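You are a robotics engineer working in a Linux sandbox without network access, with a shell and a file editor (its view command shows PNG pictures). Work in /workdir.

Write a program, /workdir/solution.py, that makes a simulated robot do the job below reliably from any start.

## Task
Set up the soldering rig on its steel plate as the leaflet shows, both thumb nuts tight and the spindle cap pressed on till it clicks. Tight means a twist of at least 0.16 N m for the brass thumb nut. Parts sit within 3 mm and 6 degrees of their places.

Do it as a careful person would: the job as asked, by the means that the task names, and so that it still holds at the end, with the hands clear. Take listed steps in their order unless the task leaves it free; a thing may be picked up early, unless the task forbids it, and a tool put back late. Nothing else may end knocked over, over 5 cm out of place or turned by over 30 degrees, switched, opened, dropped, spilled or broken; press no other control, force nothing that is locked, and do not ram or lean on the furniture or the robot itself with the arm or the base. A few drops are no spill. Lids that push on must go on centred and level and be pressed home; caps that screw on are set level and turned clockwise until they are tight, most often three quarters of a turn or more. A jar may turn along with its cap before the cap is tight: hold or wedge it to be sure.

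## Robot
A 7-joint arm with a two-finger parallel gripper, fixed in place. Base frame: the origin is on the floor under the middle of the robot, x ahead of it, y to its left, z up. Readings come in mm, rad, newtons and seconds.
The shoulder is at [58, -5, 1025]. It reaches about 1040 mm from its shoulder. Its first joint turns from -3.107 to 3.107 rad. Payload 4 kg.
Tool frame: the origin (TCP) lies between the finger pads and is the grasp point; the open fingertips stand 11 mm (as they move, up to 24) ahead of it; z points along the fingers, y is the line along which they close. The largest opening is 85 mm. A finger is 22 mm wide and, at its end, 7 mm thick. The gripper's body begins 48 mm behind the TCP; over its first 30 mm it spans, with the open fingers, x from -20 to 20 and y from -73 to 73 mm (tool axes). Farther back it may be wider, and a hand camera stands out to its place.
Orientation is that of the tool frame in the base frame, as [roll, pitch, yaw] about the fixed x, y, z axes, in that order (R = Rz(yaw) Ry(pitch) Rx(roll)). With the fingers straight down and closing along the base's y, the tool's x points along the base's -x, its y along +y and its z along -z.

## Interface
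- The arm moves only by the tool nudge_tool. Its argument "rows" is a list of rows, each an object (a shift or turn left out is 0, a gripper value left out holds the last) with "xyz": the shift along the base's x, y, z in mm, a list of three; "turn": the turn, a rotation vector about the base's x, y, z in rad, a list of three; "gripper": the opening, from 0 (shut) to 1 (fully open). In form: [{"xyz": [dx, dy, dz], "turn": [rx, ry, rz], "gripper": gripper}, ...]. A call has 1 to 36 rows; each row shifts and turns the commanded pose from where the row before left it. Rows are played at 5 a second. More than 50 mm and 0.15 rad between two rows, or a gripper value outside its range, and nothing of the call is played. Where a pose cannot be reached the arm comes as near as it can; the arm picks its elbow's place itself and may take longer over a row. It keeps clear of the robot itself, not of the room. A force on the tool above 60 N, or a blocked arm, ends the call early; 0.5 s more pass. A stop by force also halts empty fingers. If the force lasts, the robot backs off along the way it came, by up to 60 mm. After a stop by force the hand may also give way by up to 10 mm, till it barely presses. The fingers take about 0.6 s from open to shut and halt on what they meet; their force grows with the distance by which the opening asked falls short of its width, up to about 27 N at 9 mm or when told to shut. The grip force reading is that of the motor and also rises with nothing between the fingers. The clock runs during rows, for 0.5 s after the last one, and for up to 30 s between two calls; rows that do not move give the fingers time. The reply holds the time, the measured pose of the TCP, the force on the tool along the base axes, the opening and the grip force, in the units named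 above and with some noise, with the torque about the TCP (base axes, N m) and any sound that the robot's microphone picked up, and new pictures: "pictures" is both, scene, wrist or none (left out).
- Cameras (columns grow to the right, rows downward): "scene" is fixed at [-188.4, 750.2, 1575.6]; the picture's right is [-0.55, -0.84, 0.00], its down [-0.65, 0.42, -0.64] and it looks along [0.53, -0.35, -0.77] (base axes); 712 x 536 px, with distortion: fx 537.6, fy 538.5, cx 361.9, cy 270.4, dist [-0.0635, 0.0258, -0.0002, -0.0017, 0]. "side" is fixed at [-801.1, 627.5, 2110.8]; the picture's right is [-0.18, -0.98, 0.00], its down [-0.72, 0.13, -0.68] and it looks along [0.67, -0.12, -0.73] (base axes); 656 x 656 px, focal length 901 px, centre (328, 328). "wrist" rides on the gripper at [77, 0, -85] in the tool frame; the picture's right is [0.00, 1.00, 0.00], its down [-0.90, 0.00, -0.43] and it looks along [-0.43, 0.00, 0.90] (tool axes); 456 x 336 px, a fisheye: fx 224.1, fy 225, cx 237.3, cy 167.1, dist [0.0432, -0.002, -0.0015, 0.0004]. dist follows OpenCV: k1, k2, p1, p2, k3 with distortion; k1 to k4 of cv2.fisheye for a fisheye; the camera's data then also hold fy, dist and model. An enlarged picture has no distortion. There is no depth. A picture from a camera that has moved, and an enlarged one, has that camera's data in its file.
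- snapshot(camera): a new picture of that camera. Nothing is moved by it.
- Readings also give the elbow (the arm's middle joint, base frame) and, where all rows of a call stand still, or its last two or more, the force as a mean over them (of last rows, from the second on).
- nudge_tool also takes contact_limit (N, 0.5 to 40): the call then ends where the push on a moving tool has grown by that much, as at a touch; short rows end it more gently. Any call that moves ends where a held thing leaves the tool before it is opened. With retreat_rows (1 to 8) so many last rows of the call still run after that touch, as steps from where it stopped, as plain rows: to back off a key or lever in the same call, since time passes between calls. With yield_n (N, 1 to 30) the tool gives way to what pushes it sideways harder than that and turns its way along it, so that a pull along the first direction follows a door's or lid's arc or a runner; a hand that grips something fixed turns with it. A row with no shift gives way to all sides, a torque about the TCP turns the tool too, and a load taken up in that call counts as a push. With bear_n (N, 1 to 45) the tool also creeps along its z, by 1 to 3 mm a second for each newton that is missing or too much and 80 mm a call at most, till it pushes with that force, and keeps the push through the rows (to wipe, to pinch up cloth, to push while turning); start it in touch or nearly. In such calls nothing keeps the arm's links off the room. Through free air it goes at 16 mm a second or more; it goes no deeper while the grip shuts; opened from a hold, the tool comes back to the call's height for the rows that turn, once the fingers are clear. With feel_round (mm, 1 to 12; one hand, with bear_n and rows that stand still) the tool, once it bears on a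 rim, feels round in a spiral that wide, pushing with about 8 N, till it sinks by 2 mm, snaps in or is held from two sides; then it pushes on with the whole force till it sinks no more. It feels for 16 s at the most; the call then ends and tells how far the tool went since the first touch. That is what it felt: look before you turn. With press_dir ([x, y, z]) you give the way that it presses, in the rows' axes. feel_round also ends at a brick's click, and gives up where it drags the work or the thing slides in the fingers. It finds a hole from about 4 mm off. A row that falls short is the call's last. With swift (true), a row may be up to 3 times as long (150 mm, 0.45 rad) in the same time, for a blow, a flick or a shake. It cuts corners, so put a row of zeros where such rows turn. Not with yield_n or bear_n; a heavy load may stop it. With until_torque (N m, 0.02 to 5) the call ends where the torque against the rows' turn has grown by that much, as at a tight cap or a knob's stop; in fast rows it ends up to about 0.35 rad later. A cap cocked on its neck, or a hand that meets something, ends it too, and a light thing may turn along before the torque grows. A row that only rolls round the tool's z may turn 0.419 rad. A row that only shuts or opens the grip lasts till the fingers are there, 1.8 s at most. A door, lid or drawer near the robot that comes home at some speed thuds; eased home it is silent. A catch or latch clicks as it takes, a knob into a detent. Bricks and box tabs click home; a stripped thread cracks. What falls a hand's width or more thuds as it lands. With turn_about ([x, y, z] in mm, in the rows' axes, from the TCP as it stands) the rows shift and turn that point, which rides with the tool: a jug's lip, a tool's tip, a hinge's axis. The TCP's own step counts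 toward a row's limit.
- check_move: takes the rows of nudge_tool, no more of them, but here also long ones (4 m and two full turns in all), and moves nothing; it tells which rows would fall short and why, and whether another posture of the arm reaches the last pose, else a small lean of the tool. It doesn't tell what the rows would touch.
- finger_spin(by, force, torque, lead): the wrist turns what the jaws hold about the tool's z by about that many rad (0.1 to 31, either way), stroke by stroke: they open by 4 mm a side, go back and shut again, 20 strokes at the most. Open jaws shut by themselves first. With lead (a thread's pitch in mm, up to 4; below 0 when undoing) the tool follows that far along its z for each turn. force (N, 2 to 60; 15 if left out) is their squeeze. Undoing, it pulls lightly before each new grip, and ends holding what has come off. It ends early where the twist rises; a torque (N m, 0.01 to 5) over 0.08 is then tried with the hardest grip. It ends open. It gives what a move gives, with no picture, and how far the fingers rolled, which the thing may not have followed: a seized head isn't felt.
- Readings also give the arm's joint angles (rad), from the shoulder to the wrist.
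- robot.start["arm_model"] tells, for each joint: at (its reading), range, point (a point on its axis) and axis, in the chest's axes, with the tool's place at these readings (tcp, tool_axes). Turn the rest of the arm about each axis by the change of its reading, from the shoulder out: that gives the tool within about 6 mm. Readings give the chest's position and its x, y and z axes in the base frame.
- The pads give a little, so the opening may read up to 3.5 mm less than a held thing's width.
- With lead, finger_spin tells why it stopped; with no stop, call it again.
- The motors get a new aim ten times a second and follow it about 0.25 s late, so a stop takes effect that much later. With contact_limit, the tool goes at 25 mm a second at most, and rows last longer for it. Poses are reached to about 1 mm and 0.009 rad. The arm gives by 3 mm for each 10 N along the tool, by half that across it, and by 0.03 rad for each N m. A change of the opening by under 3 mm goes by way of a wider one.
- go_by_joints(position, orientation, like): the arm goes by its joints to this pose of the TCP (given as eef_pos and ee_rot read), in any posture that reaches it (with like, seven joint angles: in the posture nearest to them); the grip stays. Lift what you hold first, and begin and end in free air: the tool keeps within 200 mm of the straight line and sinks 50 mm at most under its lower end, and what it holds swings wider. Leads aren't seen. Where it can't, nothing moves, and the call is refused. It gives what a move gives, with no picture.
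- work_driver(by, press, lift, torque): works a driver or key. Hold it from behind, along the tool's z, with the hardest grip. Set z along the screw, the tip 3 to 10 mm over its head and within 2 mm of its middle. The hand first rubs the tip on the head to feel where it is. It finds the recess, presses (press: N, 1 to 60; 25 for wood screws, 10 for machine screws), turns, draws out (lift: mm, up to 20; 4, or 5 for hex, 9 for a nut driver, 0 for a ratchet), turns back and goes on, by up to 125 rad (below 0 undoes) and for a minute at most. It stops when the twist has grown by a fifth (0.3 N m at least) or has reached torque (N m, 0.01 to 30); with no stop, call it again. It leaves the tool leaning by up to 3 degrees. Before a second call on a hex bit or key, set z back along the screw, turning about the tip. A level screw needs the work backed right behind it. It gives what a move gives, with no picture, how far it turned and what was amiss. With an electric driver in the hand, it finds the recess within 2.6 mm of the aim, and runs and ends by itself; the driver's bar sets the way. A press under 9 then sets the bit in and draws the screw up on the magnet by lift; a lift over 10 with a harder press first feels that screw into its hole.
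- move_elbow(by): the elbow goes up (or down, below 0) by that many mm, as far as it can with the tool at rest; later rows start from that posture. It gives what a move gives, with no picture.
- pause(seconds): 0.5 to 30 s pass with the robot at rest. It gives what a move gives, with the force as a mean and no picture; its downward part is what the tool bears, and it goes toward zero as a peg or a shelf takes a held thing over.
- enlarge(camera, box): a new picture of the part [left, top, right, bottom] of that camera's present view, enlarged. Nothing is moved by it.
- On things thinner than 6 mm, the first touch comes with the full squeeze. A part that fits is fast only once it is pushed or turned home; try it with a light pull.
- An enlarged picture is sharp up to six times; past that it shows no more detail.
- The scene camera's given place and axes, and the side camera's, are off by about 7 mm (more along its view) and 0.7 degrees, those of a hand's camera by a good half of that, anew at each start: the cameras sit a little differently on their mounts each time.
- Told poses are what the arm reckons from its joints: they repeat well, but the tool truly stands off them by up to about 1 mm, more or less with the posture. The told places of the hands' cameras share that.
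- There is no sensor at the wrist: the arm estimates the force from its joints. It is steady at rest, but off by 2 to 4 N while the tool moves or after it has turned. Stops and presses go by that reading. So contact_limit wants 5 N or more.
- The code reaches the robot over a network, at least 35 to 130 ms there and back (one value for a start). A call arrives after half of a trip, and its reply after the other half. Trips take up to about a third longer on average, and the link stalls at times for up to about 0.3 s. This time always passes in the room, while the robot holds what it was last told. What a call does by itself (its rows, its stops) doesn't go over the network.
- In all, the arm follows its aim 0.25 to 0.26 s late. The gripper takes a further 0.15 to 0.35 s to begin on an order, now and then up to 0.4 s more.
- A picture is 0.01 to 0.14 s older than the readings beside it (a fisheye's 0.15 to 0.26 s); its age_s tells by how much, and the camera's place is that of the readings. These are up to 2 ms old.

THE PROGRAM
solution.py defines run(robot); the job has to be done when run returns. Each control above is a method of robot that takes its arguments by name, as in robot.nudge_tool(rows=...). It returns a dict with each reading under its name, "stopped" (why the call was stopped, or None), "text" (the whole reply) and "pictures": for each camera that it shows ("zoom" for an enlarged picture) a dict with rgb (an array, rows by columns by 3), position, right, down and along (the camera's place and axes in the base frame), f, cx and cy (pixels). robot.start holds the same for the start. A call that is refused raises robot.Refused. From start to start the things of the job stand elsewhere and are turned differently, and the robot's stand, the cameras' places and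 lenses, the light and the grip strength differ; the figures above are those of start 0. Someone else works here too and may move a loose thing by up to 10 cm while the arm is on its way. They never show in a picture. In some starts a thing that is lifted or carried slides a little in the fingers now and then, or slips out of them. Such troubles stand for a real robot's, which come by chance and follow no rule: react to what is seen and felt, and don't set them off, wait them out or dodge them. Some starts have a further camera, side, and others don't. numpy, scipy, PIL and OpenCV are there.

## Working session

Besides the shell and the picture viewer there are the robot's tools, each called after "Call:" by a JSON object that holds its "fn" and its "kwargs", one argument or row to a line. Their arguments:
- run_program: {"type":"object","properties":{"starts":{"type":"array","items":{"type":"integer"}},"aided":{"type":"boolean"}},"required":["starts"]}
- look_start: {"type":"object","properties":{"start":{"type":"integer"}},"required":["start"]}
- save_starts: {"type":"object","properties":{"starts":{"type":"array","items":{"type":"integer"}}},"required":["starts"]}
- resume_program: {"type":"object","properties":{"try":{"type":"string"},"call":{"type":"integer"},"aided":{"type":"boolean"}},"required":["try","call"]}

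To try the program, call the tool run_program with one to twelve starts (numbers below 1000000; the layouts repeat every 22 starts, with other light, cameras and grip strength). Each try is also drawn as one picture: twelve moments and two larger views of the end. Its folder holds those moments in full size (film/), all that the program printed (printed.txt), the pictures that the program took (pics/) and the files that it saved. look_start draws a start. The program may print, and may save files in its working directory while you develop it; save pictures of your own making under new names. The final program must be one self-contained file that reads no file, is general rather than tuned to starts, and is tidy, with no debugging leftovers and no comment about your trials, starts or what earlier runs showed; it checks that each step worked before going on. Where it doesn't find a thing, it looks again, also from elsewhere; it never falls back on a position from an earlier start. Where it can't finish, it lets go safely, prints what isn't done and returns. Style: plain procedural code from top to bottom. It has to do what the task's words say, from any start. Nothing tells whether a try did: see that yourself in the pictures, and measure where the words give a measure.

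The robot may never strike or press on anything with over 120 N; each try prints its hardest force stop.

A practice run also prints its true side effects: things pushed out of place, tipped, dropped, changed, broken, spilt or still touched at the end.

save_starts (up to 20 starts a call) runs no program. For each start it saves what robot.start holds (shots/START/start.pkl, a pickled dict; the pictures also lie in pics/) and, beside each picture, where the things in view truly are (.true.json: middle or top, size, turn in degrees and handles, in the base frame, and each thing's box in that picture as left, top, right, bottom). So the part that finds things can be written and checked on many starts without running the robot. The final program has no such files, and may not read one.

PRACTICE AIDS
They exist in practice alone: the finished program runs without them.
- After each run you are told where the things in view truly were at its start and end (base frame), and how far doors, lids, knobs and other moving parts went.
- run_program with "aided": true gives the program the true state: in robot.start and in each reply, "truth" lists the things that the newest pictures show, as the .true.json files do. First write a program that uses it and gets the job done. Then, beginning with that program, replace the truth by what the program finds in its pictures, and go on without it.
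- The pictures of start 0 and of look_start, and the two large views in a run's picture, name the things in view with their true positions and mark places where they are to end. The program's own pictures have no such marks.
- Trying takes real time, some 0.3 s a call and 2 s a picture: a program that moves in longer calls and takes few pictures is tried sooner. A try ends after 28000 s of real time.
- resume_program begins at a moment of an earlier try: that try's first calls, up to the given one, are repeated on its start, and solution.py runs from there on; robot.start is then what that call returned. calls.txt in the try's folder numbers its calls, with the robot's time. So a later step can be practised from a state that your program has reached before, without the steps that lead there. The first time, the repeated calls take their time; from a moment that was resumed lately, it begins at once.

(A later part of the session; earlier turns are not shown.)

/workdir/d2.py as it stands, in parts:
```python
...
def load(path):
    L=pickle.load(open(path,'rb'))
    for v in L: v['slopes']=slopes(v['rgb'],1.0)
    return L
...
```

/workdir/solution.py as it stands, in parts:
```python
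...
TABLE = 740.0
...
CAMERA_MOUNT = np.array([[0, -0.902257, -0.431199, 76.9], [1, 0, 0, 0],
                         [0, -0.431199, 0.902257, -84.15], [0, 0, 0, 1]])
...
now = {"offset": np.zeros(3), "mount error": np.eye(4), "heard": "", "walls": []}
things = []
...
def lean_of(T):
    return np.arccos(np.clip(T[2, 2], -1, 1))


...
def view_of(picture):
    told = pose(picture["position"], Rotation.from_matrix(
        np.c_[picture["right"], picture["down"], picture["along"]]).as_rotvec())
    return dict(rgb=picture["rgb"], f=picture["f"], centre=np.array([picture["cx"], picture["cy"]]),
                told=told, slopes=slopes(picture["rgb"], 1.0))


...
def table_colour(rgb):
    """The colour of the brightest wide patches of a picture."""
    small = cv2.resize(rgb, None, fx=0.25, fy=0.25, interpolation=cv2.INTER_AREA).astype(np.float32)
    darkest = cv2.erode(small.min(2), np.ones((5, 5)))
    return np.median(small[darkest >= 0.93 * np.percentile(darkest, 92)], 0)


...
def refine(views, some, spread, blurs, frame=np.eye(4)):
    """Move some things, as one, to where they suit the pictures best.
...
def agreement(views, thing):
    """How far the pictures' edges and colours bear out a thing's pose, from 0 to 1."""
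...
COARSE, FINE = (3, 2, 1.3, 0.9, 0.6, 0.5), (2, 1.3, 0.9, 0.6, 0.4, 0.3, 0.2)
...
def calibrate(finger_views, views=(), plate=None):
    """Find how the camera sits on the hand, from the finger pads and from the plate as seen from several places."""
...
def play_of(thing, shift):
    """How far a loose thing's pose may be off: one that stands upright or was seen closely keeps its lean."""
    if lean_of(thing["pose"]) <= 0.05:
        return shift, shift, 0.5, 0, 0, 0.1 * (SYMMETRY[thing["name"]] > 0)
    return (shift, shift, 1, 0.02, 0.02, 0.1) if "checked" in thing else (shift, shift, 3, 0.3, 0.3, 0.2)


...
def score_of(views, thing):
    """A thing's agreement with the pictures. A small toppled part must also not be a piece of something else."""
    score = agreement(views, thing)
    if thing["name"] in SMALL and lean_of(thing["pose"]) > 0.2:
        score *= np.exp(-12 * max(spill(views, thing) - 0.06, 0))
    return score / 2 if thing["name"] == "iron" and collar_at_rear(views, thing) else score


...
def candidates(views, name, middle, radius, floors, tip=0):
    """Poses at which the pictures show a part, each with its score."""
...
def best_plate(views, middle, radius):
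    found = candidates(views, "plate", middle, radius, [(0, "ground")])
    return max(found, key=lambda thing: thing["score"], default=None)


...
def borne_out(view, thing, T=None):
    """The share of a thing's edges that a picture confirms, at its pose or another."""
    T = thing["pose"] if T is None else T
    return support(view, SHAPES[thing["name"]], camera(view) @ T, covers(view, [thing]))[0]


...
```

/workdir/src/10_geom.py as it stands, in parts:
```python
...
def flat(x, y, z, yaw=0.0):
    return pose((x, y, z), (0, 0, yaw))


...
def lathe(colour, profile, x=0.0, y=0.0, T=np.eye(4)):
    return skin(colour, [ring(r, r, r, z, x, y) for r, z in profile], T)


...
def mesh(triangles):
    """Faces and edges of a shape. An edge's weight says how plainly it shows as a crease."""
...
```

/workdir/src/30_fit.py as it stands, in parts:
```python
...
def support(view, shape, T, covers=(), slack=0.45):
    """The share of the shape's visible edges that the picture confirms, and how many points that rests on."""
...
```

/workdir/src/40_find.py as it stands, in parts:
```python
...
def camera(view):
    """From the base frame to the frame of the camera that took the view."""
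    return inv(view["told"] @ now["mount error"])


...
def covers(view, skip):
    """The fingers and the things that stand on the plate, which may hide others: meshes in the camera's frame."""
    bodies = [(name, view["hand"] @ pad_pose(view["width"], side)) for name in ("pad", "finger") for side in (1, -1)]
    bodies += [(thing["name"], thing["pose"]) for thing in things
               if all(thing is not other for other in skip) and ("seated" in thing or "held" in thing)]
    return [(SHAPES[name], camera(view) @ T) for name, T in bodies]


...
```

View /tmp/nc.png

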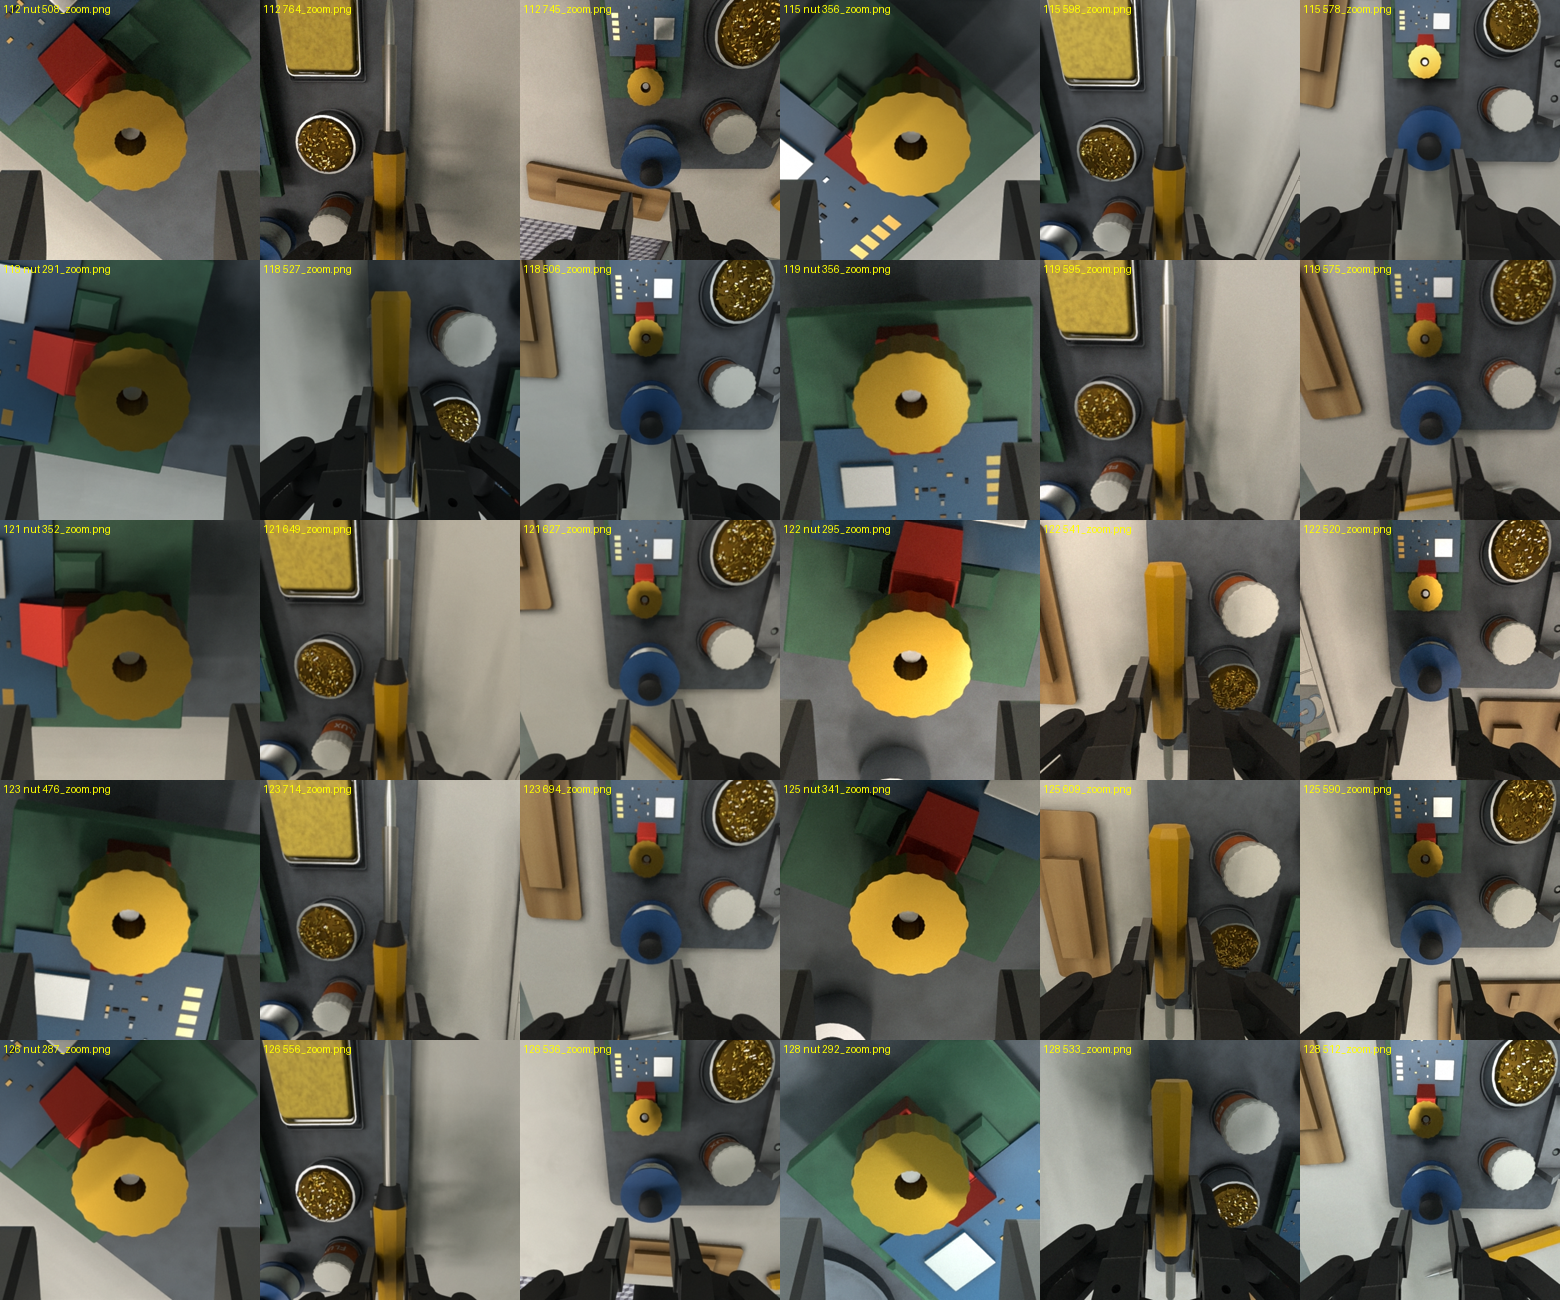

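```bash
cd /workdir; sed -n 205,262p solution.py; sed -n 1345,1558p solution.py
```

```text
    handle = [np.c_[r * np.cos(angles), r * np.sin(angles), np.full(8, x)]
              for r, x in ((0, -90), (7.8, -90), (10.28, -86), (10.28, 15.5), (0, 15.5))]
    front = [(9, 15.5), (5.8, 27.4), (3.2, 27.4), (3.2, 70.5), (2.2, 70.5), (0.3, 91)]
    return skin("amber", handle, along) + lathe("black black shiny shiny shiny", front, T=along)


def fingertip(width):
    """How far the fingertips stand ahead of the TCP at this opening."""
    return np.sqrt(57.5 ** 2 - (width / 2 - 5.5) ** 2) - 32.5


def pad_shape():
    """A finger's pad: its gripping face is z = 0 and its tip is y = 0."""
    rims = [np.r_[ring(11, 18.75, 0, z, 0, 18.75)[:18], ring(11, 18.75, 5, z, 0, 18.75)[18:]] for z in (0, 1.55, 6.6)]
    return skin("black black steel steel", [ring(0, 0, 0, 0, 0, 18.75), *rims, ring(0, 0, 0, 6.6, 0, 18.75)])


def finger_shape():
    """The links that carry a pad, in the pad's frame."""
    levels = ((0, 0, 10), (13, 7.5, 10), (13, 12, 35), (13, 15.5, 48), (20, 25, 75), (0, 0, 75))
    return skin("black", [ring(a, b, 0, z, 0, -b) for a, b, z in levels], pose(turn=(-np.pi / 2, 0, 0)))


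def pad_pose(width, side):
    return flat(0, 0, 0, (1 - side) * np.pi / 2) @ pose((0, width / 2 + 0.12, fingertip(width)), (-np.pi / 2, 0, 0))


SHAPES = {name: mesh(faces) for name, faces in {
    "plate": plate_shape(),
    "spacer": lathe("black", [(3.45, 1), (4.5, 0), (8, 0), (8, 18), (4.5, 18), (3.45, 17), (3.45, 1)]),
    "carrier": carrier_shape(),
    "board": board_shape(),
    "clamp": clamp_shape(),
    "nut": lathe("brass brass brass brass brass any",
                 [(3.35, 0), (7, 0), (7, 3.3), (12, 3.3), (12, 12.7), (3.35, 12.7), (3.35, 0)]),
    "cradle": cradle_shape(),
    "dish": dish_shape(),
    "hollow": skin("pressed", [ring(24.9, 24.9, 3, z) for z in (11, 3)]),
    "jar": lathe("white white orange white white white white",
                 [(0, 0), (16.9, 0), (16.9, 6), (16.9, 25), (16.9, 26.2), (17.3, 26.2), (17.3, 38), (0, 39.5)]),
    "tin": lathe("grey grey grey wool wool", [(0, 0), (23.1, 0), (23.1, 22.7), (21.5, 22.7), (19, 26.7), (0, 30)]),
    "sponge": block("sponge", 23.5, 23.5, 0, 16.5, r=3.8),
    "spindle": lathe("shiny", [(0, 0), (3.9, 0), (3.9, 10.2), (8, 10.2), (8, 13.4), (4, 13.4), (4, 51.3),
                               (2.85, 53.6), (0, 53.6)]),
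    "spool": lathe("blue blue blue steel blue blue blue any any",
                   [(4.6, 0), (25, 0), (25, 2.4), (21.2, 2.4), (21.2, 25.6), (25, 25.6), (25, 28), (5.5, 28),
                    (4.6, 27), (4.6, 0)]),
    "cap": lathe("black", [(0, 0), (9, 0), (9, 12), (0, 13.5)]),
    "iron": iron_shape(),
    "pad": pad_shape(),
    "finger": finger_shape()}.items()}

# How many turns about its upright bring a part onto itself; 0 for a round part.
SYMMETRY = {"plate": 1, "spacer": 0, "carrier": 2, "board": 1, "clamp": 1, "nut": 0, "cradle": 2, "dish": 4, "jar": 0,
            "tin": 0, "sponge": 4, "spindle": 0, "spool": 0, "cap": 0, "iron": 1}


# ---------------------------------------------------------------- moving the arm


def doubts_about(thing):
    """How often a close look found nothing at a thing's place."""
    return sum(norm(middle_of(thing) - middle_of(other)) < 8 for other in now["refuted"])


def find_missing(views, middle, radius, least, names=KIT, any_way_up=True, hints=(), fallen=()):
    """Search the pictures for the parts whose places are not known; where one fell, also on top of other things."""
    found = list(hints)
    for name in dict.fromkeys(name for name in missing() if name in names):
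        floors = [(0, "ground"), (8, "wood")]
        for tip in (0, *TIPS.get(name, ()) * any_way_up):
            stand = [STANDS[name]] if name in STANDS and not tip else []
            found += candidates(views, name, middle, radius, stand + floors * (any_way_up or not stand), tip)
            if name in fallen:
                found += candidates(views, name, fallen[name], min(radius, 110), HEAPS, tip)

    def promise(thing):
        away = norm((middle_of(thing) - fallen[thing["name"]])[:2]) if thing["name"] in fallen else np.inf
        return merit_of(thing) * 0.3 ** doubts_about(thing) * (1 + 2 * np.exp(-(away / 130) ** 2))

    for thing in sorted(found, key=promise, reverse=True):
        twins = [other for other in things if other["name"] == thing["name"]]
        rivals = loose() + twins if any(thing is hint for hint in hints) else things
        if (thing["name"] in missing() and thing["score"] > least and doubts_about(thing) < 3
                and merit_of(thing) > WORTH_A_LOOK and not any(overlap(thing, other) for other in rivals)):
            things.append(thing)
            thing.update(disturbed="first room" in now, blocked=thing.get("blocked", []))


def best_plate(views, middle, radius):
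    found = candidates(views, "plate", middle, radius, [(0, "ground")])
    return max(found, key=lambda thing: thing["score"], default=None)


def get_bearings(robot):
    """Find the plate, the parts and what else stands on the table. Tells whether the plate was found."""
    scene = robot.start["pictures"]["scene"]
    middle = scene["position"] + scene["along"] * (TABLE - scene["position"][2]) / scene["along"][2]
    now.update(bearing=bearing(middle), lens=robot.start["pictures"]["wrist"],
               refuted=[], stands=[], fallen={}, surveys=0)
    for aside in ASIDES:
        views = survey(robot, aside)
        now["white"] = np.median([table_colour(view["rgb"]) for view in views], 0)
        finger_views = look_at_fingers(robot)
        calibrate(finger_views)
        plate = best_plate(views, middle, 300)
        if plate:
            calibrate(finger_views, views, plate)
            if agreement(views, plate) > PLAUSIBLE:
                things.append(plate)
                map_room(views)
                find_missing(views, plate["pose"][:3, 3], 560, PLAUSIBLE, any_way_up=False)
                now["stands"] = [corners_of(thing) for thing in loose() if thing["name"] in STANDS]
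                map_room(views)
                if missing():
                    find_missing(views, plate["pose"][:3, 3], 560, WORTH_A_LOOK)
                    map_room(views)
                now["first room"] = now["room"]
                return True
    return False


def rig_support(views):
    """The share of the rig's edges that the pictures confirm."""
    shares, counts = np.transpose([
        support(view, SHAPES[thing["name"]], camera(view) @ thing["pose"], covers(view, [thing]), 0.7)
        for view in views for thing in rig()])
    return shares @ counts / (counts.sum() + 20)


def look_round(robot, hints=()):
    """Survey the table again: follow the plate if it was moved, and search for parts that are not where they were."""
    now["surveys"] += 1
    views = survey(robot, ASIDES[now["surveys"] % len(ASIDES)])
    refine(views, rig(), (3, 3, 0.3, 0, 0, 0.02), COARSE)
    if rig_support(views) < 0.3:
        plate = best_plate(views, things[0]["pose"][:3, 3], 150)
        if plate and plate["score"] > agreement(views, things[0]):
            change = plate["pose"] @ inv(things[0]["pose"])
            for thing in rig():
                thing["pose"] = change @ thing["pose"]
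    for thing in loose():
        refine(views, [thing], play_of(thing, 1), COARSE[2:])
        in_view = any(in_picture(view, project(view, apply(camera(view), middle_of(thing))), 10) for view in views)
        if in_view and agreement(views, thing) < WORTH_A_LOOK:
            forget(thing)
    for thing in hints:
        refine(views, [thing], play_of(thing, 1), COARSE[2:])
        fit_aslant(views, thing)
        thing["score"] = score_of(views, thing)
    find_missing(views, things[0]["pose"][:3, 3], 600, WORTH_A_LOOK, hints=hints, fallen=now["fallen"])
    map_room(views)


# ---------------------------------------------------------------- picking up and putting down

def look_at(robot, thing, margin):
    return look(robot, (corners_of(thing) + margin * ring(1, 1, 1, 0)[::4, None]).reshape(-1, 3))


def top_of(thing):
    return corners_of(thing)[:, 2].max()


def lift(robot, rise):
    return play(robot, straight(now["hand"], moved(now["hand"], (0, 0, rise)), 12), rest=2)


def easiest(poses, dislike):
    """The best of these poses for the empty hand, or None if none of them is easy."""
    costs = trouble(poses, now["width"], 0, clearance_near(poses[:, :3, 3].mean(0)))
    return poses[(costs + dislike).argmin()] if costs.min() < EASY else None


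def beside(hover):
    """A pose above and beside this one, for a second view."""
    poses = np.array([moved(hover, 70 * way + [0, 0, 50]) for way in ring(1, 1, 1, 0)[::3]])
    side = easiest(poses, -np.abs((poses - hover)[:, :3, 3] @ hover[:3, 1]) / 70)
    return moved(hover, (0, 0, 40)) if side is None else side


def viewpoint(thing):
    """A pose above a thing from which to look at it, or None."""
    spot = middle_of(thing)
    leans = [(heading, 0) for heading in np.arange(-12, 0) * np.pi / 6] + [(-np.pi, 0.35), (-np.pi, 0.7)]
    poses = np.array([stance(bearing(spot), distance_out(spot) - (85 + rise) * tilt,
                             max(top_of(thing), TABLE + 50) + rise, heading, tilt)
                      for rise in (45, 90, 150) for heading, tilt in leans])
    turns = np.array([norm(turn_between(now["hand"], T)) for T in poses])
    return easiest(poses, poses[:, 2, 2] + poses[:, 2, 3] / 20 + 0.1 * turns)


def fit_aslant(views, thing):
    """Let a thing lean, and lie higher or lower, if that suits the pictures much better."""
    before = thing["pose"], agreement(views, thing)
    refine(views, [thing], (3, 3, 5, 0.15, 0.15, 0.1 * (SYMMETRY[thing["name"]] > 0)), (6, 4, 3) + FINE)
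    if agreement(views, thing) < 1.25 * before[1] + 0.02:
        thing["pose"] = before[0]


def borne_out(view, thing, T=None):
    """The share of a thing's edges that a picture confirms, at its pose or another."""
    T = thing["pose"] if T is None else T
    return support(view, SHAPES[thing["name"]], camera(view) @ T, covers(view, [thing]))[0]


def fit_up_or_down(view, thing, rises, margin, spread, frame=np.eye(4)):
    """Fit a thing near its pose or, if better by a margin, at one of these heights above. Gives the edges' share."""
    other = max((moved(thing["pose"], (0, 0, rise)) for rise in rises), key=lambda T: borne_out(view, thing, T))
    trials = []
    for start, doubt in ((thing["pose"], 0), (other, margin)):
        thing["pose"] = start
        refine([view], [thing], spread, FINE[2:], frame)
        trials.append((borne_out(view, thing) - doubt, thing["pose"]))
    share, thing["pose"] = max(trials, key=lambda trial: trial[0])
    return share


def inspect(robot, thing, hover):
    """Look closely at a thing from two sides, ending above it. Tells whether it lies as it was thought to."""
    name, before, views = thing["name"], thing["pose"], []
    for goal in (beside(hover), hover):
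        arrived = travel(robot, goal)
        views.append(look_at(robot, thing, 14))
    refine(views, [thing], play_of(thing, 3), (4, 3) + FINE)
    if thing["disturbed"]:
        fit_aslant(views, thing)
    refine(views[1:], [thing], play_of(thing, 1) * np.array([1, 1, 0.1, 0.2, 0.2, 1]), FINE[2:])
    if not SYMMETRY[name]:
        thing["pose"] = moved(before, (thing["pose"] - before)[:3, 3], np.cross(before[:3, 2], thing["pose"][:3, 2]))
    score = score_of(views[1:], thing)
    unsure = "checked" not in thing and (lean_of(thing["pose"]) > 0.2 or thing["disturbed"] and score < 0.3)
    thing["checked"] = True
    if unsure or score < (0.3 if name in SMALL else PLAUSIBLE):
        forget(thing)
        views[1] = look_at(robot, thing, 45)
        thing["score"] = 1.2 * score_of(views, thing)
        find_missing(views, middle_of(thing), 20 if score > 0.3 else 50, 0.1, [name], hints=[thing] * int(score > 0.1),
                     fallen={name: middle_of(thing)} if thing["disturbed"] else {})
        if things[-1] is not thing:
            if things[-1]["name"] == name and overlap(things[-1], thing):
                things[-1].update(checked=True, blocked=thing["blocked"])
            else:
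                now["refuted"].append(thing)
            return False
    return arrived and close_to(before, thing["pose"], 5, 0.06)


def check(robot, thing):
    """Look closely at a thing from well above it. Tells whether it lies as it was thought to."""
    hover = viewpoint(thing)
    as_thought = hover is None or inspect(robot, thing, hover)
    thing["checked"] = True
    return as_thought


def refute(thing):
    forget(thing)
    now["refuted"].append(thing)


def take_stock(robot):
    """Look closely at the doubtful finds, and again for what is missing, to know what the hand must keep clear of."""
    for _ in range(16):
        doubtful = [thing for thing in loose() if merit_of(thing) < SURE and "checked" not in thing]
        if doubtful:
            check(robot, doubtful[0])
        elif missing() and now["surveys"] < 3:
            look_round(robot)
        else:
            return
```

```bash
cd /workdir; ls; ls -t *.py | head -20; cat runs/036_start123/pics/331_zoom.json; grep -n "^def " solution.py | sed -n 1,75p | tr '\n' ' '
```

```text
__pycache__
a.txt
b.txt
base.py
bench
bench_collect.py
bench_feat.py
bench_show.py
build.sh
calib.pkl
crop.py
crops.py
d2.py
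d40.py
d41.py
d42.py
d43.py
d44.py
d45.py
d46.py
d47.py
d48.py
d50.py
d51.py
d52.py
d53.py
d54.py
d55.py
d56.py
d57.py
d58.py
d59.py
d60.py
d61.py
d62.py
d63.py
d64.py
d65.py
d66.py
d67.py
d68.py
d69.py
dev.py
drops.py
e70.py
ed.py
env.sh
events.sh
exp.py
final.py
lib.py
m1.py
m2.py
m3.py
memlog.sh
mount8.npy
pics
replay.py
res.sh
runs
shots
slides.py
slides2.py
solution.py
src
src_v1
src_v2
src_v3
src_v4
src_v5
start0
studs.py
t1.py
t2.py
t3.py
t4.py
t5.py
t6.py
truth.py
wrap.py
x_drop.py
x_drop2.py
x_drop3.py
x_elbow.py
x_exp.py
x_survey.py
solution.py
d69.py
d68.py
x_drop3.py
d67.py
d66.py
d65.py
d64.py
d63.py
d62.py
e70.py
d61.py
d60.py
wrap.py
final.py
d57.py
d59.py
d58.py
x_drop2.py
replay.py
{"position": [271.8, 445.1, 879.7], "right": [0.4998, -0.8661, -0.0027], "down": [-0.7795, -0.4512, 0.4346], "along": [-0.3776, -0.2151, -0.9006], "f": 1327.7, "cx": 251.1, "cy": 121.4, "age_s": 0.214}42:def pose(position=(0, 0, 0), turn=(0, 0, 0)): 50:def flat(x, y, z, yaw=0.0): 54:def apply(T, points): 58:def moved(T, shift=(0, 0, 0), turn=(0, 0, 0)): 65:def turn_between(A, B): 69:def close_to(A, B, shift, turn): 73:def yaw_of(T): 77:def lean_of(T): 81:def wrap(angle): 85:def ring(a, b, r, z, x=0.0, y=0.0): 94:def skin(colour, rings, T=np.eye(4)): 106:def lathe(colour, profile, x=0.0, y=0.0, T=np.eye(4)): 110:def block(colour, a, b, bottom, top, x=0.0, y=0.0, r=0.0, T=np.eye(4)): 115:def patch(colour, a, b, r, z, x=0.0, y=0.0): 120:def mesh(triangles): 150:def plate_shape(): 165:def carrier_shape(): 175:def board_shape(): 180:def clamp_shape(): 186:def cradle_shape(): 197:def dish_shape(): 202:def iron_shape(): 211:def fingertip(width): 216:def pad_shape(): 222:def finger_shape(): 228:def pad_pose(width, side): 267:def bearing(point): 271:def distance_out(point): 275:def stance(bearing_angle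, out, z, heading, tilt=0.0, roll=0.0): 284:def stance_of(T): 291:def wall_gap(points): 299:def arm_at(hands): 309:def strain(hands): 320:def hand_is_at(hand): 327:def note(reply): 337:def rows_along(poses): 341:def straight(start, goal, step=45.0): 347:def swing(stances, step): 358:def play(robot, rows, rest=0, **options): 367:def follow(robot, poses, **options): 379:def set_opening(robot, width): 383:def unfold(robot, goal): 393:def view_of(picture): 400:def look(robot, points): 421:def project(view, points): 426:def in_picture(view, pixels, margin=2): 431:def facing(shape, T): 436:def unhidden(points, bodies): 455:def edge_points(view, shape, T, count, covers=()): 473:def sample(image, pixels): 478:def slopes(rgb, blur): 486:def edges_near(view, pixels, normals, reach): 501:def fit(terms, spread, blurs, count=400): 535:def support(view, shape, T, covers=(), slack=0.45): 551:def table_colour(rgb): 558:def tones(view, blur): 565:def layers(view): 590:def camera(view): 595:def colour_spots(shape, turn, count): 604:def read_off(view, places, points, layer): 619:def likely_places(views, shape, turn, grid, floor): 635:def rough_scores(views, shape, turn, places, floor): 660:def guesses(views, name, turns, middle, radius, floors, count): 696:def resting(shape, turn): 702:def turns_of(name, tip): 710:def main_colour(shape): 716:def corners_of(thing): 720:def covers(view, skip): 728:def refine(views, some, spread, blurs, frame=np.eye(4)): 747:def agreement(views, thing): 762:def spill(views, thing): 783:def disc(size): 787:def grown(mask, size): 791:def opened(mask, size): 795:def outline_of(view, some): 
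```

```bash
cd /workdir; cat replay.py | head -60; cat d69.py | head -40; sed -n 393,420p solution.py; sed -n 535,550p solution.py; sed -n 588,594p solution.py; sed -n 696,782p solution.py; grep -n -A6 "def upside_down" solution.py; cat env.sh; ls runs/036_start123/pics | sed -n 1,8p
```

```text
from d2 import *
import d2
res = pickle.load(open('/workdir/calib.pkl', 'rb'))
def pic(path):
    j = json.load(open(path[:-4] + '.json')); j = {k: (np.array(v) if isinstance(v, list) else v) for k, v in j.items()}
    j['rgb'] = np.ascontiguousarray(cv2.imread(path)[..., ::-1]); return j
def zoom(path, width):
    v = view_of(pic(path)); v.update(hand=v['told'] @ inv(CAMERA_MOUNT), width=width); return v
def zooms(run): return sorted(glob.glob(f'/workdir/runs/{run}/pics/*_zoom*.png'))
def bearings(run):
    now.clear(); things.clear(); now.update({'offset': np.zeros(3), 'mount error': np.eye(4), 'heard': '', 'walls': []})
    if isinstance(run, int):
        L = survey_log(run); S = [v for v in L if v['tag'] == 'survey']; F = [v for v in L if v['tag'] == 'fing']; lay = run
        class Rb: start = pickle.load(open(f'/workdir/shots/{run}/start.pkl', 'rb'))
    else:
        Z = zooms(run); S = [zoom(p, 85.2) for p in Z[:15]]; F = [zoom(p, w) for p, w in zip(Z[15:17], (49, 85))]; lay = int(run.split('start')[1]) % 22
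        class Rb: start = dict(pictures=dict(scene=pic(f'/workdir/runs/{run}/pics/000_scene.png'), wrist=None))
    d2.survey = lambda r, a: S; d2.look_at_fingers = lambda r: F
    get_bearings(Rb)
    return lay, S
if __name__ == '__main__':
    d2.say = lambda *a: None
    for run in sys.argv[1:]:
        t = time.time(); lay, S = bearings(int(run) if run.isdigit() else run); P = res[lay][1]; out = []
        for g in things:
            d = min([norm((g['pose'] - T)[:3, 3]) for n, T in P if n == g['name']] + [999])
            if d > 4 or g['score'] < .16 or lean_of(g['pose']) > .05: out.append(f"{g['name']} d{d:.1f} s{g['score']:.2f} l{np.degrees(lean_of(g['pose'])):.0f}")
        print(run, int(time.time() - t), missing(), ' | '.join(out), flush=True)
        for g in sorted(DEBUG['found'], key=merit_of, reverse=True)[:4] if any(lean_of(g['pose']) > .1 for g in DEBUG['found']) else []:
            print('      ', g['name'], g['pose'][:3, 3], f"l{np.degrees(lean_of(g['pose'])):.0f} s{g['score']:.2f} m{merit_of(g):.2f}", np.array(g['why']), round(g['spill'], 2), flush=True)
        pickle.dump((dict(now), list(things)), open(f'/tmp/state_{run}.pkl', 'wb'))
from replay import *
def chain(c, seat):
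    for k in range(5):
        t=time.time(); p=plan_move(c,seat)
        if not np.isfinite(p['cost']): print('inf'); return
        print(' ',c['name'], round(p['cost'],1), p['direct'], p['width'], 'pick', np.degrees(stance_of(p['hand'])[3:]).round(), 'place', np.degrees(stance_of(p['goal']@inv(p['held']))[3:]).round(), p['goal'][:3,3].round(), round(np.degrees(lean_of(p['goal']))), round(time.time()-t,1), flush=True)
        if p['direct'] or p['cost']>HOPELESS: break
        c['pose']=moved(p['goal'], (0,0,TABLE-apply(p['goal'],SHAPES[c['name']]['corners'])[:,2].min())); c['set aside']=True
def load_state(run, tag='survey'):
    c, n_, t_ = pickle.load(open(f'/workdir/runs/{run}/state_{tag}.pkl', 'rb')); now.clear(); now.update(n_); now['room']=now['room'].astype(float); things[:] = t_
load_state('035_start51')
tin=[t for t in things if t['name']=='tin'][0]; tin['pose']=pose((434.2,189.3,769.4),(np.pi,0,0)); chain(tin, things[0]['pose']@STEPS[11][2])
n_,t_=pickle.load(open('/tmp/s20b.pkl','rb')); now.clear(); now.update(n_); things[:]=t_; chain(things[-1], things[0]['pose']@STEPS[8][2])
rng=np.random.default_rng(1)
for run in ('035_start46','035_start63'):
  for k,tip in ((8,180),(9,180),(10,90),(13,96),(0,90),(4,90)):
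    load_state(run); name=STEPS[k][0]; c=[t for t in things if t['name']==name][0]
    at=middle_of([t for t in things if t['name']==('tin' if name!='clamp' else 'jar')][0]); forget([t for t in things if t['name']==('tin' if name!='clamp' else 'jar')][0])
    c['pose']=flat(at[0],at[1],TABLE,rng.random()*6.28)@resting(SHAPES[name],pose(turn=(np.radians(tip),0,0))); print(run,name,tip); chain(c, things[0]['pose']@STEPS[k][2])
def view_of(picture):
    told = pose(picture["position"], Rotation.from_matrix(
        np.c_[picture["right"], picture["down"], picture["along"]]).as_rotvec())
    return dict(rgb=picture["rgb"], f=picture["f"], centre=np.array([picture["cx"], picture["cy"]]),
                told=told, slopes=slopes(picture["rgb"], 1.0))


def look(robot, points):
    """An enlarged picture from the hand's camera that holds these points."""
    lens = now["lens"]
    rays = apply(inv(now["hand"] @ CAMERA_MOUNT @ now["mount error"]), points)
    rays = rays[:, :2] / np.maximum(rays[:, 2:], 20)
    half = max(np.ptp(rays, axis=0).max() / 2, 0.17)
    window = (rays.max(0) + rays.min(0)) / 2 + half * np.stack(np.meshgrid([-1, 0, 1], [-1, 0, 1]), -1)
    matrix = np.array([[lens["f"], 0, lens["cx"]], [0, lens["fy"], lens["cy"]], [0, 0, 1]])
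    u, v = cv2.fisheye.distortPoints(window, matrix, np.array(lens["dist"], float)).transpose(2, 0, 1)
    size = np.array(lens["rgb"].shape[1::-1])
    low = np.clip([u[:, 0].max(), v[0].max()], 0, size - 40)
    high = np.clip([u[:, 2].min(), v[2].min()], low + 40, size)
    view = view_of(robot.enlarge(camera="wrist", box=[int(round(b)) for b in (*low, *high)])["pictures"]["zoom"])
    view.update(hand=view["told"] @ inv(CAMERA_MOUNT), width=now["width"])
    now["offset"] = now["offset"] + (view["hand"] - now["hand"])[:3, 3]
    hand_is_at(view["hand"])
    return view


# ---------------------------------------------------------------- matching shapes to pictures

def support(view, shape, T, covers=(), slack=0.45):
    """The share of the shape's visible edges that the picture confirms, and how many points that rests on."""
    points, pixels, normals, weight = edge_points(view, shape, T, 400, covers)
    if len(points) < 8:
        return 0.0, 0
    width = max(slack * view["f"] / np.median(apply(T, points)[:, 2]), 1.0)
    offset, plain = edges_near(view, pixels, normals, 2 * width)
    found = (plain * np.exp(-0.5 * (offset / width) ** 2)).max(1)
    return float(found @ weight / weight.sum()), len(points)


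# ---------------------------------------------------------------- finding things

HEAPS = [(height, "any") for height in range(0, 50, 8)]




def camera(view):
    """From the base frame to the frame of the camera that took the view."""
    return inv(view["told"] @ now["mount error"])


def resting(shape, turn):
    """The turned shape, set down on z = 0 with its middle over the origin."""
    corners = apply(turn, shape["corners"])
    return moved(turn, -np.r_[(corners.max(0) + corners.min(0))[:2] / 2, corners[:, 2].min()])


def turns_of(name, tip):
    """All the ways in which a part may point when it is tipped over by so many degrees."""
    shape, repeats = SHAPES[name], 1 if tip % 180 else SYMMETRY[name]
    count = int(np.clip(0.7 * norm(np.ptp(shape["corners"], axis=0)[:2]), 24, 72)) // repeats if repeats else 1
    return [resting(shape, flat(0, 0, 0, 2 * np.pi * k / count / max(repeats, 1)) @ pose(turn=(np.radians(tip), 0, 0)))
            for k in range(count)]


def main_colour(shape):
    """The colour that covers most of a shape, and the middle of the faces that have it."""
    colour = np.bincount(shape["colour"], shape["area"]).argmax()
    return colour, np.average(shape["tri"].mean(1), 0, shape["area"] * (shape["colour"] == colour))


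def corners_of(thing):
    return apply(thing["pose"], SHAPES[thing["name"]]["corners"])


def covers(view, skip):
    """The fingers and the things that stand on the plate, which may hide others: meshes in the camera's frame."""
    bodies = [(name, view["hand"] @ pad_pose(view["width"], side)) for name in ("pad", "finger") for side in (1, -1)]
    bodies += [(thing["name"], thing["pose"]) for thing in things
               if all(thing is not other for other in skip) and ("seated" in thing or "held" in thing)]
    return [(SHAPES[name], camera(view) @ T) for name, T in bodies]


def refine(views, some, spread, blurs, frame=np.eye(4)):
    """Move some things, as one, to where they suit the pictures best.

    Spread is the play of the first of them: three shifts and three turns along the frame's axes.
    """
    first = inv(frame) @ some[0]["pose"]

    def change(x):
        return frame @ moved(first, x[:3], x[3:]) @ inv(frame @ first)

    terms = [(view, SHAPES[thing["name"]], lambda x, C=camera(view), T=thing["pose"]: C @ change(x) @ T,
              [(SHAPES[other["name"]], camera(view) @ other["pose"]) for other in some if other is not thing]
              + covers(view, some)) for view in views for thing in some
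             if in_picture(view, project(view, apply(camera(view), thing["pose"][:3, 3])), -250)]
    best = change(fit(terms, np.maximum(spread, 1e-4), blurs))
    for thing in some:
        thing["pose"] = best @ thing["pose"]


def agreement(views, thing):
    """How far the pictures' edges and colours bear out a thing's pose, from 0 to 1."""
    shape = SHAPES[thing["name"]]
    spots, colours = colour_spots(shape, thing["pose"], 150)
    edges, colour = np.zeros(2), np.zeros(2)
    for view in views:
        T, others = camera(view) @ thing["pose"], covers(view, [thing])
        share, count = support(view, shape, T, others)
        if count:
            edges += share * count, count
            shows = unhidden(apply(camera(view), spots), [(shape, T), *others])
            colour += np.ravel(read_off(view, np.zeros((1, 3)), spots[shows], colours[shows]))
    return (edges[0] / (edges[1] + 20)) ** 2 * np.sqrt(colour[0] / (colour[1] + 5))


def spill(views, thing):
    """How much of a thing's main colour goes on beyond its outline, as it does where the match is something larger."""
    layer, sums = main_colour(SHAPES[thing["name"]])[0], np.zeros((2, 2))
    for view in views:
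        corners = apply(camera(view), corners_of(thing))
        hull = cv2.convexHull(project(view, corners).astype(np.float32))[:, 0]
        if in_picture(view, hull).all():
            inside = cv2.fillConvexPoly(np.zeros(view["rgb"].shape[:2], np.uint8), hull.round().astype(np.int32), 1)
            away = signed_distance(inside) * corners[:, 2].mean() / view["f"]
            for k, zone in enumerate(((away > 2) & (away < 5), away < 0)):
                sums[k] += layers(view)[zone, layer].sum(), zone.sum()
    beyond, on_it = sums[:, 0] / (sums[:, 1] + 1)
    return beyond / (on_it + 1)


# ---------------------------------------------------------------- what stands in the hand's way

RAY_STEP, RING_STEP = 0.003, 2.0
LEVELS = np.r_[-1, np.arange(0, 60, 1.0), np.arange(60, 120, 5), np.arange(120, 400, 20)]


1013:def upside_down(name):
1014-    return pose((0, 0, SHAPES[name]["corners"][:, 2].max()), (np.pi, 0, 0))
1015-
1016-
1017-def way_to_pick(thing, grip, width, clearance):
1018-    """The best use of a grip on a thing as it lies: its cost, the hand's pose, the thing's pose in the hand."""
1019-    poses = alike(thing["name"], thing["pose"])
export MALLOC_MMAP_THRESHOLD_=2000000000 MALLOC_TRIM_THRESHOLD_=2000000000 OMP_NUM_THREADS=1 OPENBLAS_NUM_THREADS=1; cd /workdir
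000_scene.json
000_scene.png
000_side.json
000_side.png
000_wrist.json
000_wrist.png
002_zoom.json
002_zoom.png
```

```bash
cd /workdir; . ./env.sh; cat > d70.py <<'E'
import sys,json,glob,time,pickle,importlib.util
import numpy as np, cv2
spec=importlib.util.spec_from_file_location('S','/workdir/runs/036_start123/solution.py'); S=importlib.util.module_from_spec(spec); spec.loader.exec_module(S)
globals().update({k:v for k,v in vars(S).items() if not k.startswith('__')})
def pic(path):
    j = json.load(open(path[:-4] + '.json')); j = {k: (np.array(v) if isinstance(v, list) else v) for k, v in j.items()}
    j['rgb'] = np.ascontiguousarray(cv2.imread(path)[..., ::-1]); return j
def zoom(path, width):
    v = view_of(pic(path)); v.update(hand=v['told'] @ inv(CAMERA_MOUNT), width=width); return v
def setup(run):
    Z=sorted(glob.glob(f'/workdir/runs/{run}/pics/*_zoom*.png'))
    V=[zoom(p,85.2) for p in Z[:15]]; F=[zoom(p,w) for p,w in zip(Z[15:17],(49,85))]
    sc=pic(f'/workdir/runs/{run}/pics/000_scene.png')
    middle = sc["position"] + sc["along"] * (TABLE - sc["position"][2]) / sc["along"][2]
    things.clear(); now['mount error']=np.eye(4)
    now['white']=np.median([table_colour(v['rgb']) for v in V],0)
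    calibrate(F); plate=best_plate(V,middle,300); calibrate(F,V,plate); things.append(plate)
    return Z
def both(views, at):
    out=[]
    for tip in (0,180):
        c=candidates(views,'nut',at,25,[(0,'ground'),(8,'wood')],tip)
        if not c: out.append(None); continue
        t=max(c,key=lambda t:t['score'])
        refine(views,[t],play_of(t,3),(4,3)+FINE)
        out.append(t)
    return out
def centre(v,z):
    C=v['told']@now['mount error']; h,w=v['rgb'].shape[:2]
    d=C[:3,:3]@np.r_[(np.array([w/2,h/2])-v['centre'])/v['f'],1]
    return C[:3,3]+d*(z-C[2,3])/d[2]
if __name__=='__main__':
    run='036_start123'; Z=setup(run); P=f'/workdir/runs/{run}/pics/%03d_zoom.png'
    for a,b in ((320,323),(320,324),(328,331),(328,332),(447,450)):
        vs=[zoom(P%a,45),zoom(P%b,45)]
        at=centre(vs[0],TABLE+8)
        r=both(vs,at)
        print(a,b,[None if t is None else (t['pose'][:3,3].round(1),round(np.degrees(lean_of(t['pose']))),round(agreement(vs,t),3),round(score_of(vs,t),3),[round(borne_out(v,t),2) for v in vs]) for t in r],flush=True)
E
time python3 d70.py
```

```text
320 323 [(array([204.4, 406.3, 737.4]), 0, np.float64(0.31), np.float64(0.31), [0.66, 0.67]), (array([204.3, 406.3, 753.1]), 180, np.float64(0.28), np.float64(0.28), [0.64, 0.65])]
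320 324 [(array([204.4, 406.3, 737.4]), 0, np.float64(0.288), np.float64(0.288), [0.67, 0.61]), (array([204.3, 406.2, 753. ]), 179, np.float64(0.25), np.float64(0.25), [0.65, 0.56])]
328 331 [(array([203.7, 406.2, 735.8]), 0, np.float64(0.294), np.float64(0.294), [0.67, 0.67]), (array([203.6, 406.2, 751.5]), 179, np.float64(0.275), np.float64(0.275), [0.67, 0.64])]
328 332 [(array([203.7, 406.2, 735.8]), 0, np.float64(0.284), np.float64(0.284), [0.68, 0.66]), (array([203.6, 406.2, 751.4]), 179, np.float64(0.272), np.float64(0.272), [0.66, 0.64])]
447 450 [(array([510.1, 290.2, 740.5]), 0, np.float64(0.391), np.float64(0.391), [0.8, 0.79]), (array([514.8, 287.1, 754.1]), 134, np.float64(0.118), np.float64(0.118), [0.43, 0.43])]
real	0m25.759s
user	0m25.710s
sys	0m0.276s
```

```bash
cd /workdir; . ./env.sh; nproc; cat > d71.py <<'E'
from d70 import *
from multiprocessing import Pool
BOSS=mesh(lathe("brass", [(7, 12.7), (7, 16), (3.35, 16)]))
RIM=mesh(lathe("brass", [(7, 12.7), (7, 16), (0, 16)]))
def share(views,t,shape,slack):
    s,c=np.transpose([support(v,shape,camera(v)@t['pose'],covers(v,[t]),slack) for v in views])
    return round(s@c/(c.sum()+10),2)
def job(run):
    Z=setup(run); out=[]
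    V=[zoom(p,85.2) for p in Z[:15]]
    c=sorted(candidates(V,'nut',things[0]['pose'][:3,3],560,[(0,'ground'),(8,'wood')]),key=lambda t:-t['score'])[:2]
    out.append(f"{run} survey "+str([(round(float(t['score']),2),float(share(V,t,RIM,.45)),float(share(V,t,RIM,.7))) for t in c]))
    for p in Z[17:]:
        im=cv2.imread(p); h,w=im.shape[:2]; m=cv2.cvtColor(im[h//3:2*h//3,w//3:2*w//3],cv2.COLOR_BGR2HSV)
        if ((m[...,0]>15)&(m[...,0]<30)&(m[...,1]>170)).mean()<0.55: continue
        if int(p.split('/')[-1][:3])>(480 if run[-3:] in('123','112') else 360): break
        v=zoom(p,45)
        if v['told'][2,3]<TABLE+110: continue
        best=None
        for z in (0,8,43):
            at=centre(v,TABLE+z+6)
            t=dict(name='nut',pose=flat(at[0],at[1],TABLE+z))
            refine([v],[t],(4,4,3,0,0,0),(6,4,3)+FINE); t['score']=agreement([v],t)
            if best is None or t['score']>best['score']: best=t
        if best['score']>0.15: out.append(f"   {p.split('/')[-1][:3]} z{best['pose'][2,3]:.0f} s{best['score']:.2f} rim {share([v],best,RIM,.45)} {share([v],best,RIM,.7)}")
    return '\n'.join(out) if run.endswith('123') else out[0]+'\n'+' |'.join(o[2:] for o in out[1:])
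if __name__=='__main__':
    with Pool(4) as P:
        for r in P.imap(job,[f'036_start{s}' for s in (123,112,115,118,119,121,122,125)]): print(r,flush=True)
E
time timeout 170 python3 d71.py
```

```text
1
036_start123 survey [(0.43, 0.03, 0.03), (0.3, 0.0, 0.0)]
   237 z740 s0.47 rim 0.09 0.11
   240 z740 s0.44 rim 0.08 0.1
   275 z748 s0.39 rim 0.06 0.08
   278 z749 s0.38 rim 0.1 0.12
   283 z748 s0.44 rim 0.06 0.08
   286 z748 s0.30 rim 0.08 0.1
   294 z777 s0.25 rim 0.09 0.11
   317 z783 s0.40 rim 0.05 0.06
   320 z736 s0.32 rim 0.47 0.46
   323 z736 s0.31 rim 0.47 0.46
   328 z737 s0.27 rim 0.54 0.55
   331 z736 s0.28 rim 0.4 0.41
   339 z764 s0.26 rim 0.48 0.49
   364 z778 s0.25 rim 0.38 0.39
   371 z779 s0.21 rim 0.51 0.52
   374 z779 s0.22 rim 0.42 0.41
   380 z780 s0.25 rim 0.47 0.47
   383 z780 s0.15 rim 0.43 0.44
   439 z759 s0.26 rim 0.06 0.07
   447 z740 s0.29 rim 0.05 0.06
   450 z740 s0.43 rim 0.07 0.09
   456 z768 s0.37 rim 0.11 0.13
   463 z803 s0.33 rim 0.07 0.09
   476 z783 s0.21 rim 0.04 0.05
036_start112 survey [(0.33, 0.0, 0.0), (0.33, 0.01, 0.01)]
 218 z740 s0.28 rim 0.06 0.07 | 221 z740 s0.31 rim 0.1 0.14 | 233 z805 s0.16 rim 0.07 0.09 | 473 z783 s0.30 rim 0.07 0.09 | 477 z739 s0.41 rim 0.06 0.07 | 480 z740 s0.26 rim 0.05 0.06
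036_start115 survey [(0.46, 0.0, 0.0), (0.31, 0.0, 0.0)]
 268 z740 s0.31 rim 0.04 0.05 | 271 z740 s0.30 rim 0.11 0.15 | 277 z768 s0.22 rim 0.11 0.14 | 283 z759 s0.30 rim 0.09 0.1 | 291 z740 s0.34 rim 0.03 0.04 | 294 z740 s0.48 rim 0.06 0.08 | 301 z769 s0.41 rim 0.09 0.12 | 307 z803 s0.37 rim 0.07 0.09 | 322 z783 s0.24 rim 0.02 0.03 | 326 z748 s0.48 rim 0.03 0.04 | 329 z748 s0.46 rim 0.05 0.06 | 336 z777 s0.34 rim 0.09 0.11 | 341 z803 s0.36 rim 0.07 0.09 | 356 z783 s0.29 rim 0.05 0.06
036_start118 survey [(0.5, 0.01, 0.01), (0.45, 0.0, 0.0)]
 223 z740 s0.48 rim 0.03 0.04 | 226 z740 s0.35 rim 0.07 0.09 | 233 z769 s0.38 rim 0.11 0.13 | 257 z783 s0.41 rim 0.04 0.05 | 261 z739 s0.52 rim 0.03 0.04 | 264 z740 s0.39 rim 0.04 0.06 | 270 z769 s0.39 rim 0.1 0.12 | 275 z802 s0.41 rim 0.06 0.08 | 291 z783 s0.27 rim 0.05 0.07
036_start119 survey [(0.41, 0.01, 0.01), (0.35, 0.01, 0.01)]
 245 z740 s0.39 rim 0.07 0.08 | 248 z740 s0.40 rim 0.09 0.11 | 255 z770 s0.34 rim 0.11 0.14 | 260 z803 s0.35 rim 0.07 0.08 | 275 z783 s0.29 rim 0.05 0.06 | 279 z740 s0.41 rim 0.08 0.1 | 299 z740 s0.44 rim 0.08 0.11 | 303 z740 s0.44 rim 0.08 0.11 | 306 z741 s0.50 rim 0.09 0.11 | 312 z770 s0.43 rim 0.08 0.11 | 318 z759 s0.42 rim 0.12 0.15 | 326 z740 s0.31 rim 0.06 0.08 | 329 z740 s0.35 rim 0.06 0.08 | 335 z768 s0.40 rim 0.13 0.17 | 341 z803 s0.34 rim 0.06 0.08 | 356 z784 s0.26 rim 0.04 0.05
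036_start121 survey [(0.4, 0.01, 0.01), (0.16, 0.06, 0.06)]
 039 z737 s0.21 rim 0.13 0.17 | 042 z744 s0.15 rim 0.22 0.26 | 243 z739 s0.47 rim 0.06 0.08 | 246 z739 s0.42 rim 0.08 0.09 | 252 z768 s0.37 rim 0.09 0.11 | 274 z782 s0.38 rim 0.09 0.11 | 278 z745 s0.21 rim 0.11 0.15 | 287 z744 s0.20 rim 0.16 0.19 | 303 z759 s0.21 rim 0.14 0.17 | 311 z739 s0.32 rim 0.05 0.06 | 314 z739 s0.42 rim 0.06 0.07 | 320 z768 s0.41 rim 0.17 0.2 | 337 z803 s0.38 rim 0.07 0.09 | 352 z783 s0.39 rim 0.04 0.06
036_start122 survey [(0.56, 0.04, 0.04), (0.3, 0.01, 0.01)]
 230 z740 s0.48 rim 0.08 0.1 | 233 z740 s0.38 rim 0.08 0.1 | 239 z769 s0.29 rim 0.11 0.13 | 262 z784 s0.26 rim 0.03 0.04 | 266 z740 s0.42 rim 0.09 0.11 | 270 z740 s0.36 rim 0.1 0.12 | 276 z770 s0.25 rim 0.11 0.13 | 280 z803 s0.29 rim 0.1 0.12 | 295 z783 s0.21 rim 0.05 0.06
036_start125 survey [(0.43, 0.01, 0.01), (0.36, 0.01, 0.01)]
 252 z740 s0.29 rim 0.06 0.07 | 256 z740 s0.26 rim 0.1 0.13 | 263 z769 s0.20 rim 0.12 0.15 | 269 z759 s0.27 rim 0.11 0.14 | 277 z740 s0.51 rim 0.08 0.1 | 280 z740 s0.42 rim 0.08 0.1 | 287 z769 s0.38 rim 0.08 0.11 | 292 z803 s0.27 rim 0.08 0.11 | 307 z784 s0.28 rim 0.04 0.05 | 311 z740 s0.44 rim 0.06 0.08 | 314 z740 s0.43 rim 0.06 0.08 | 321 z770 s0.39 rim 0.09 0.11 | 326 z803 s0.32 rim 0.09 0.12 | 341 z783 s0.20 rim 0.03 0.04
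real	2m40.248s
user	5m11.180s
sys	0m1.934s
```

```bash
cd /workdir; . ./env.sh; cp -r src src_v6; cp solution.py solution_036.py; ls src; grep -ln "def score_of" src/*; grep -ln '"hollow"' src/*; cat build.sh; awk '/^def run\(/{c++} c>=1' runs/034_start20/solution.py | tail -70; cat ed.py
```

```text
00_head.py
05_debug.py
10_geom.py
15_parts.py
20_arm.py
25_look.py
30_fit.py
40_find.py
50_room.py
55_plan.py
60_survey.py
70_handle.py
80_job.py
src/60_survey.py
src/15_parts.py
src/60_survey.py
#!/bin/bash
# usage: build.sh [extra files]
cd /workdir; cat src/[0-9]*.py "$@" > solution.py; python -m py_compile solution.py && wc -l solution.py
def run(robot):
    robot = Counting(robot) #D
    done = 0
    note(robot.start)
    try:
        if "RESUME" in globals(): #D
            DEBUG["calls"], n_, t_ = pickle.load(open("/workdir/runs/%s/state_%s.pkl" % RESUME, "rb")); now.update(n_); things[:] = t_ #D
            now["room"] = now["room"].astype(float); done = RESUME[1] + 1 if RESUME[1] != "survey" else 0; note(robot.start) #D
        if "RESUME" in globals() or get_bearings(robot): #R if get_bearings(robot):
            take_stock(robot) if "RESUME" not in globals() else None #R take_stock(robot)
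            save_state("survey") #D
            while done < len(STEPS) and do_step(robot, *STEPS[done]):
                print(f"Step {done + 1}: the {STEPS[done][0]} is in place.")
                save_state(done) #D
                done += 1
                if done == globals().get("LAST"): break #D
    except Exception as error:
        print("Cannot go on:", error)
        import traceback; print(traceback.format_exc()) #D
    if done < len(STEPS):
        print("Not done:", ", ".join(step[0] for step in STEPS[done:]))
    with suppress(robot.Refused):
        stand_clear(robot)
    if done == len(STEPS): print("ALL DONE", time.process_time()) #D
    print(" " * 2500) #D
RESUME = ('my20', 7)
LAST = 9
def sub(path, old, new):
    path = "/workdir/src/" + path
    s = open(path).read()
    assert s.count(old) == 1, (path, old[:70], s.count(old))
    open(path, "w").write(s.replace(old, new))
def between(path, start, end, new):
    path = "/workdir/src/" + path
    s = open(path).read()
    a = s.index(start); b = s.index(end, a) if end else len(s)
    open(path, "w").write(s[:a] + new + s[b:])
```

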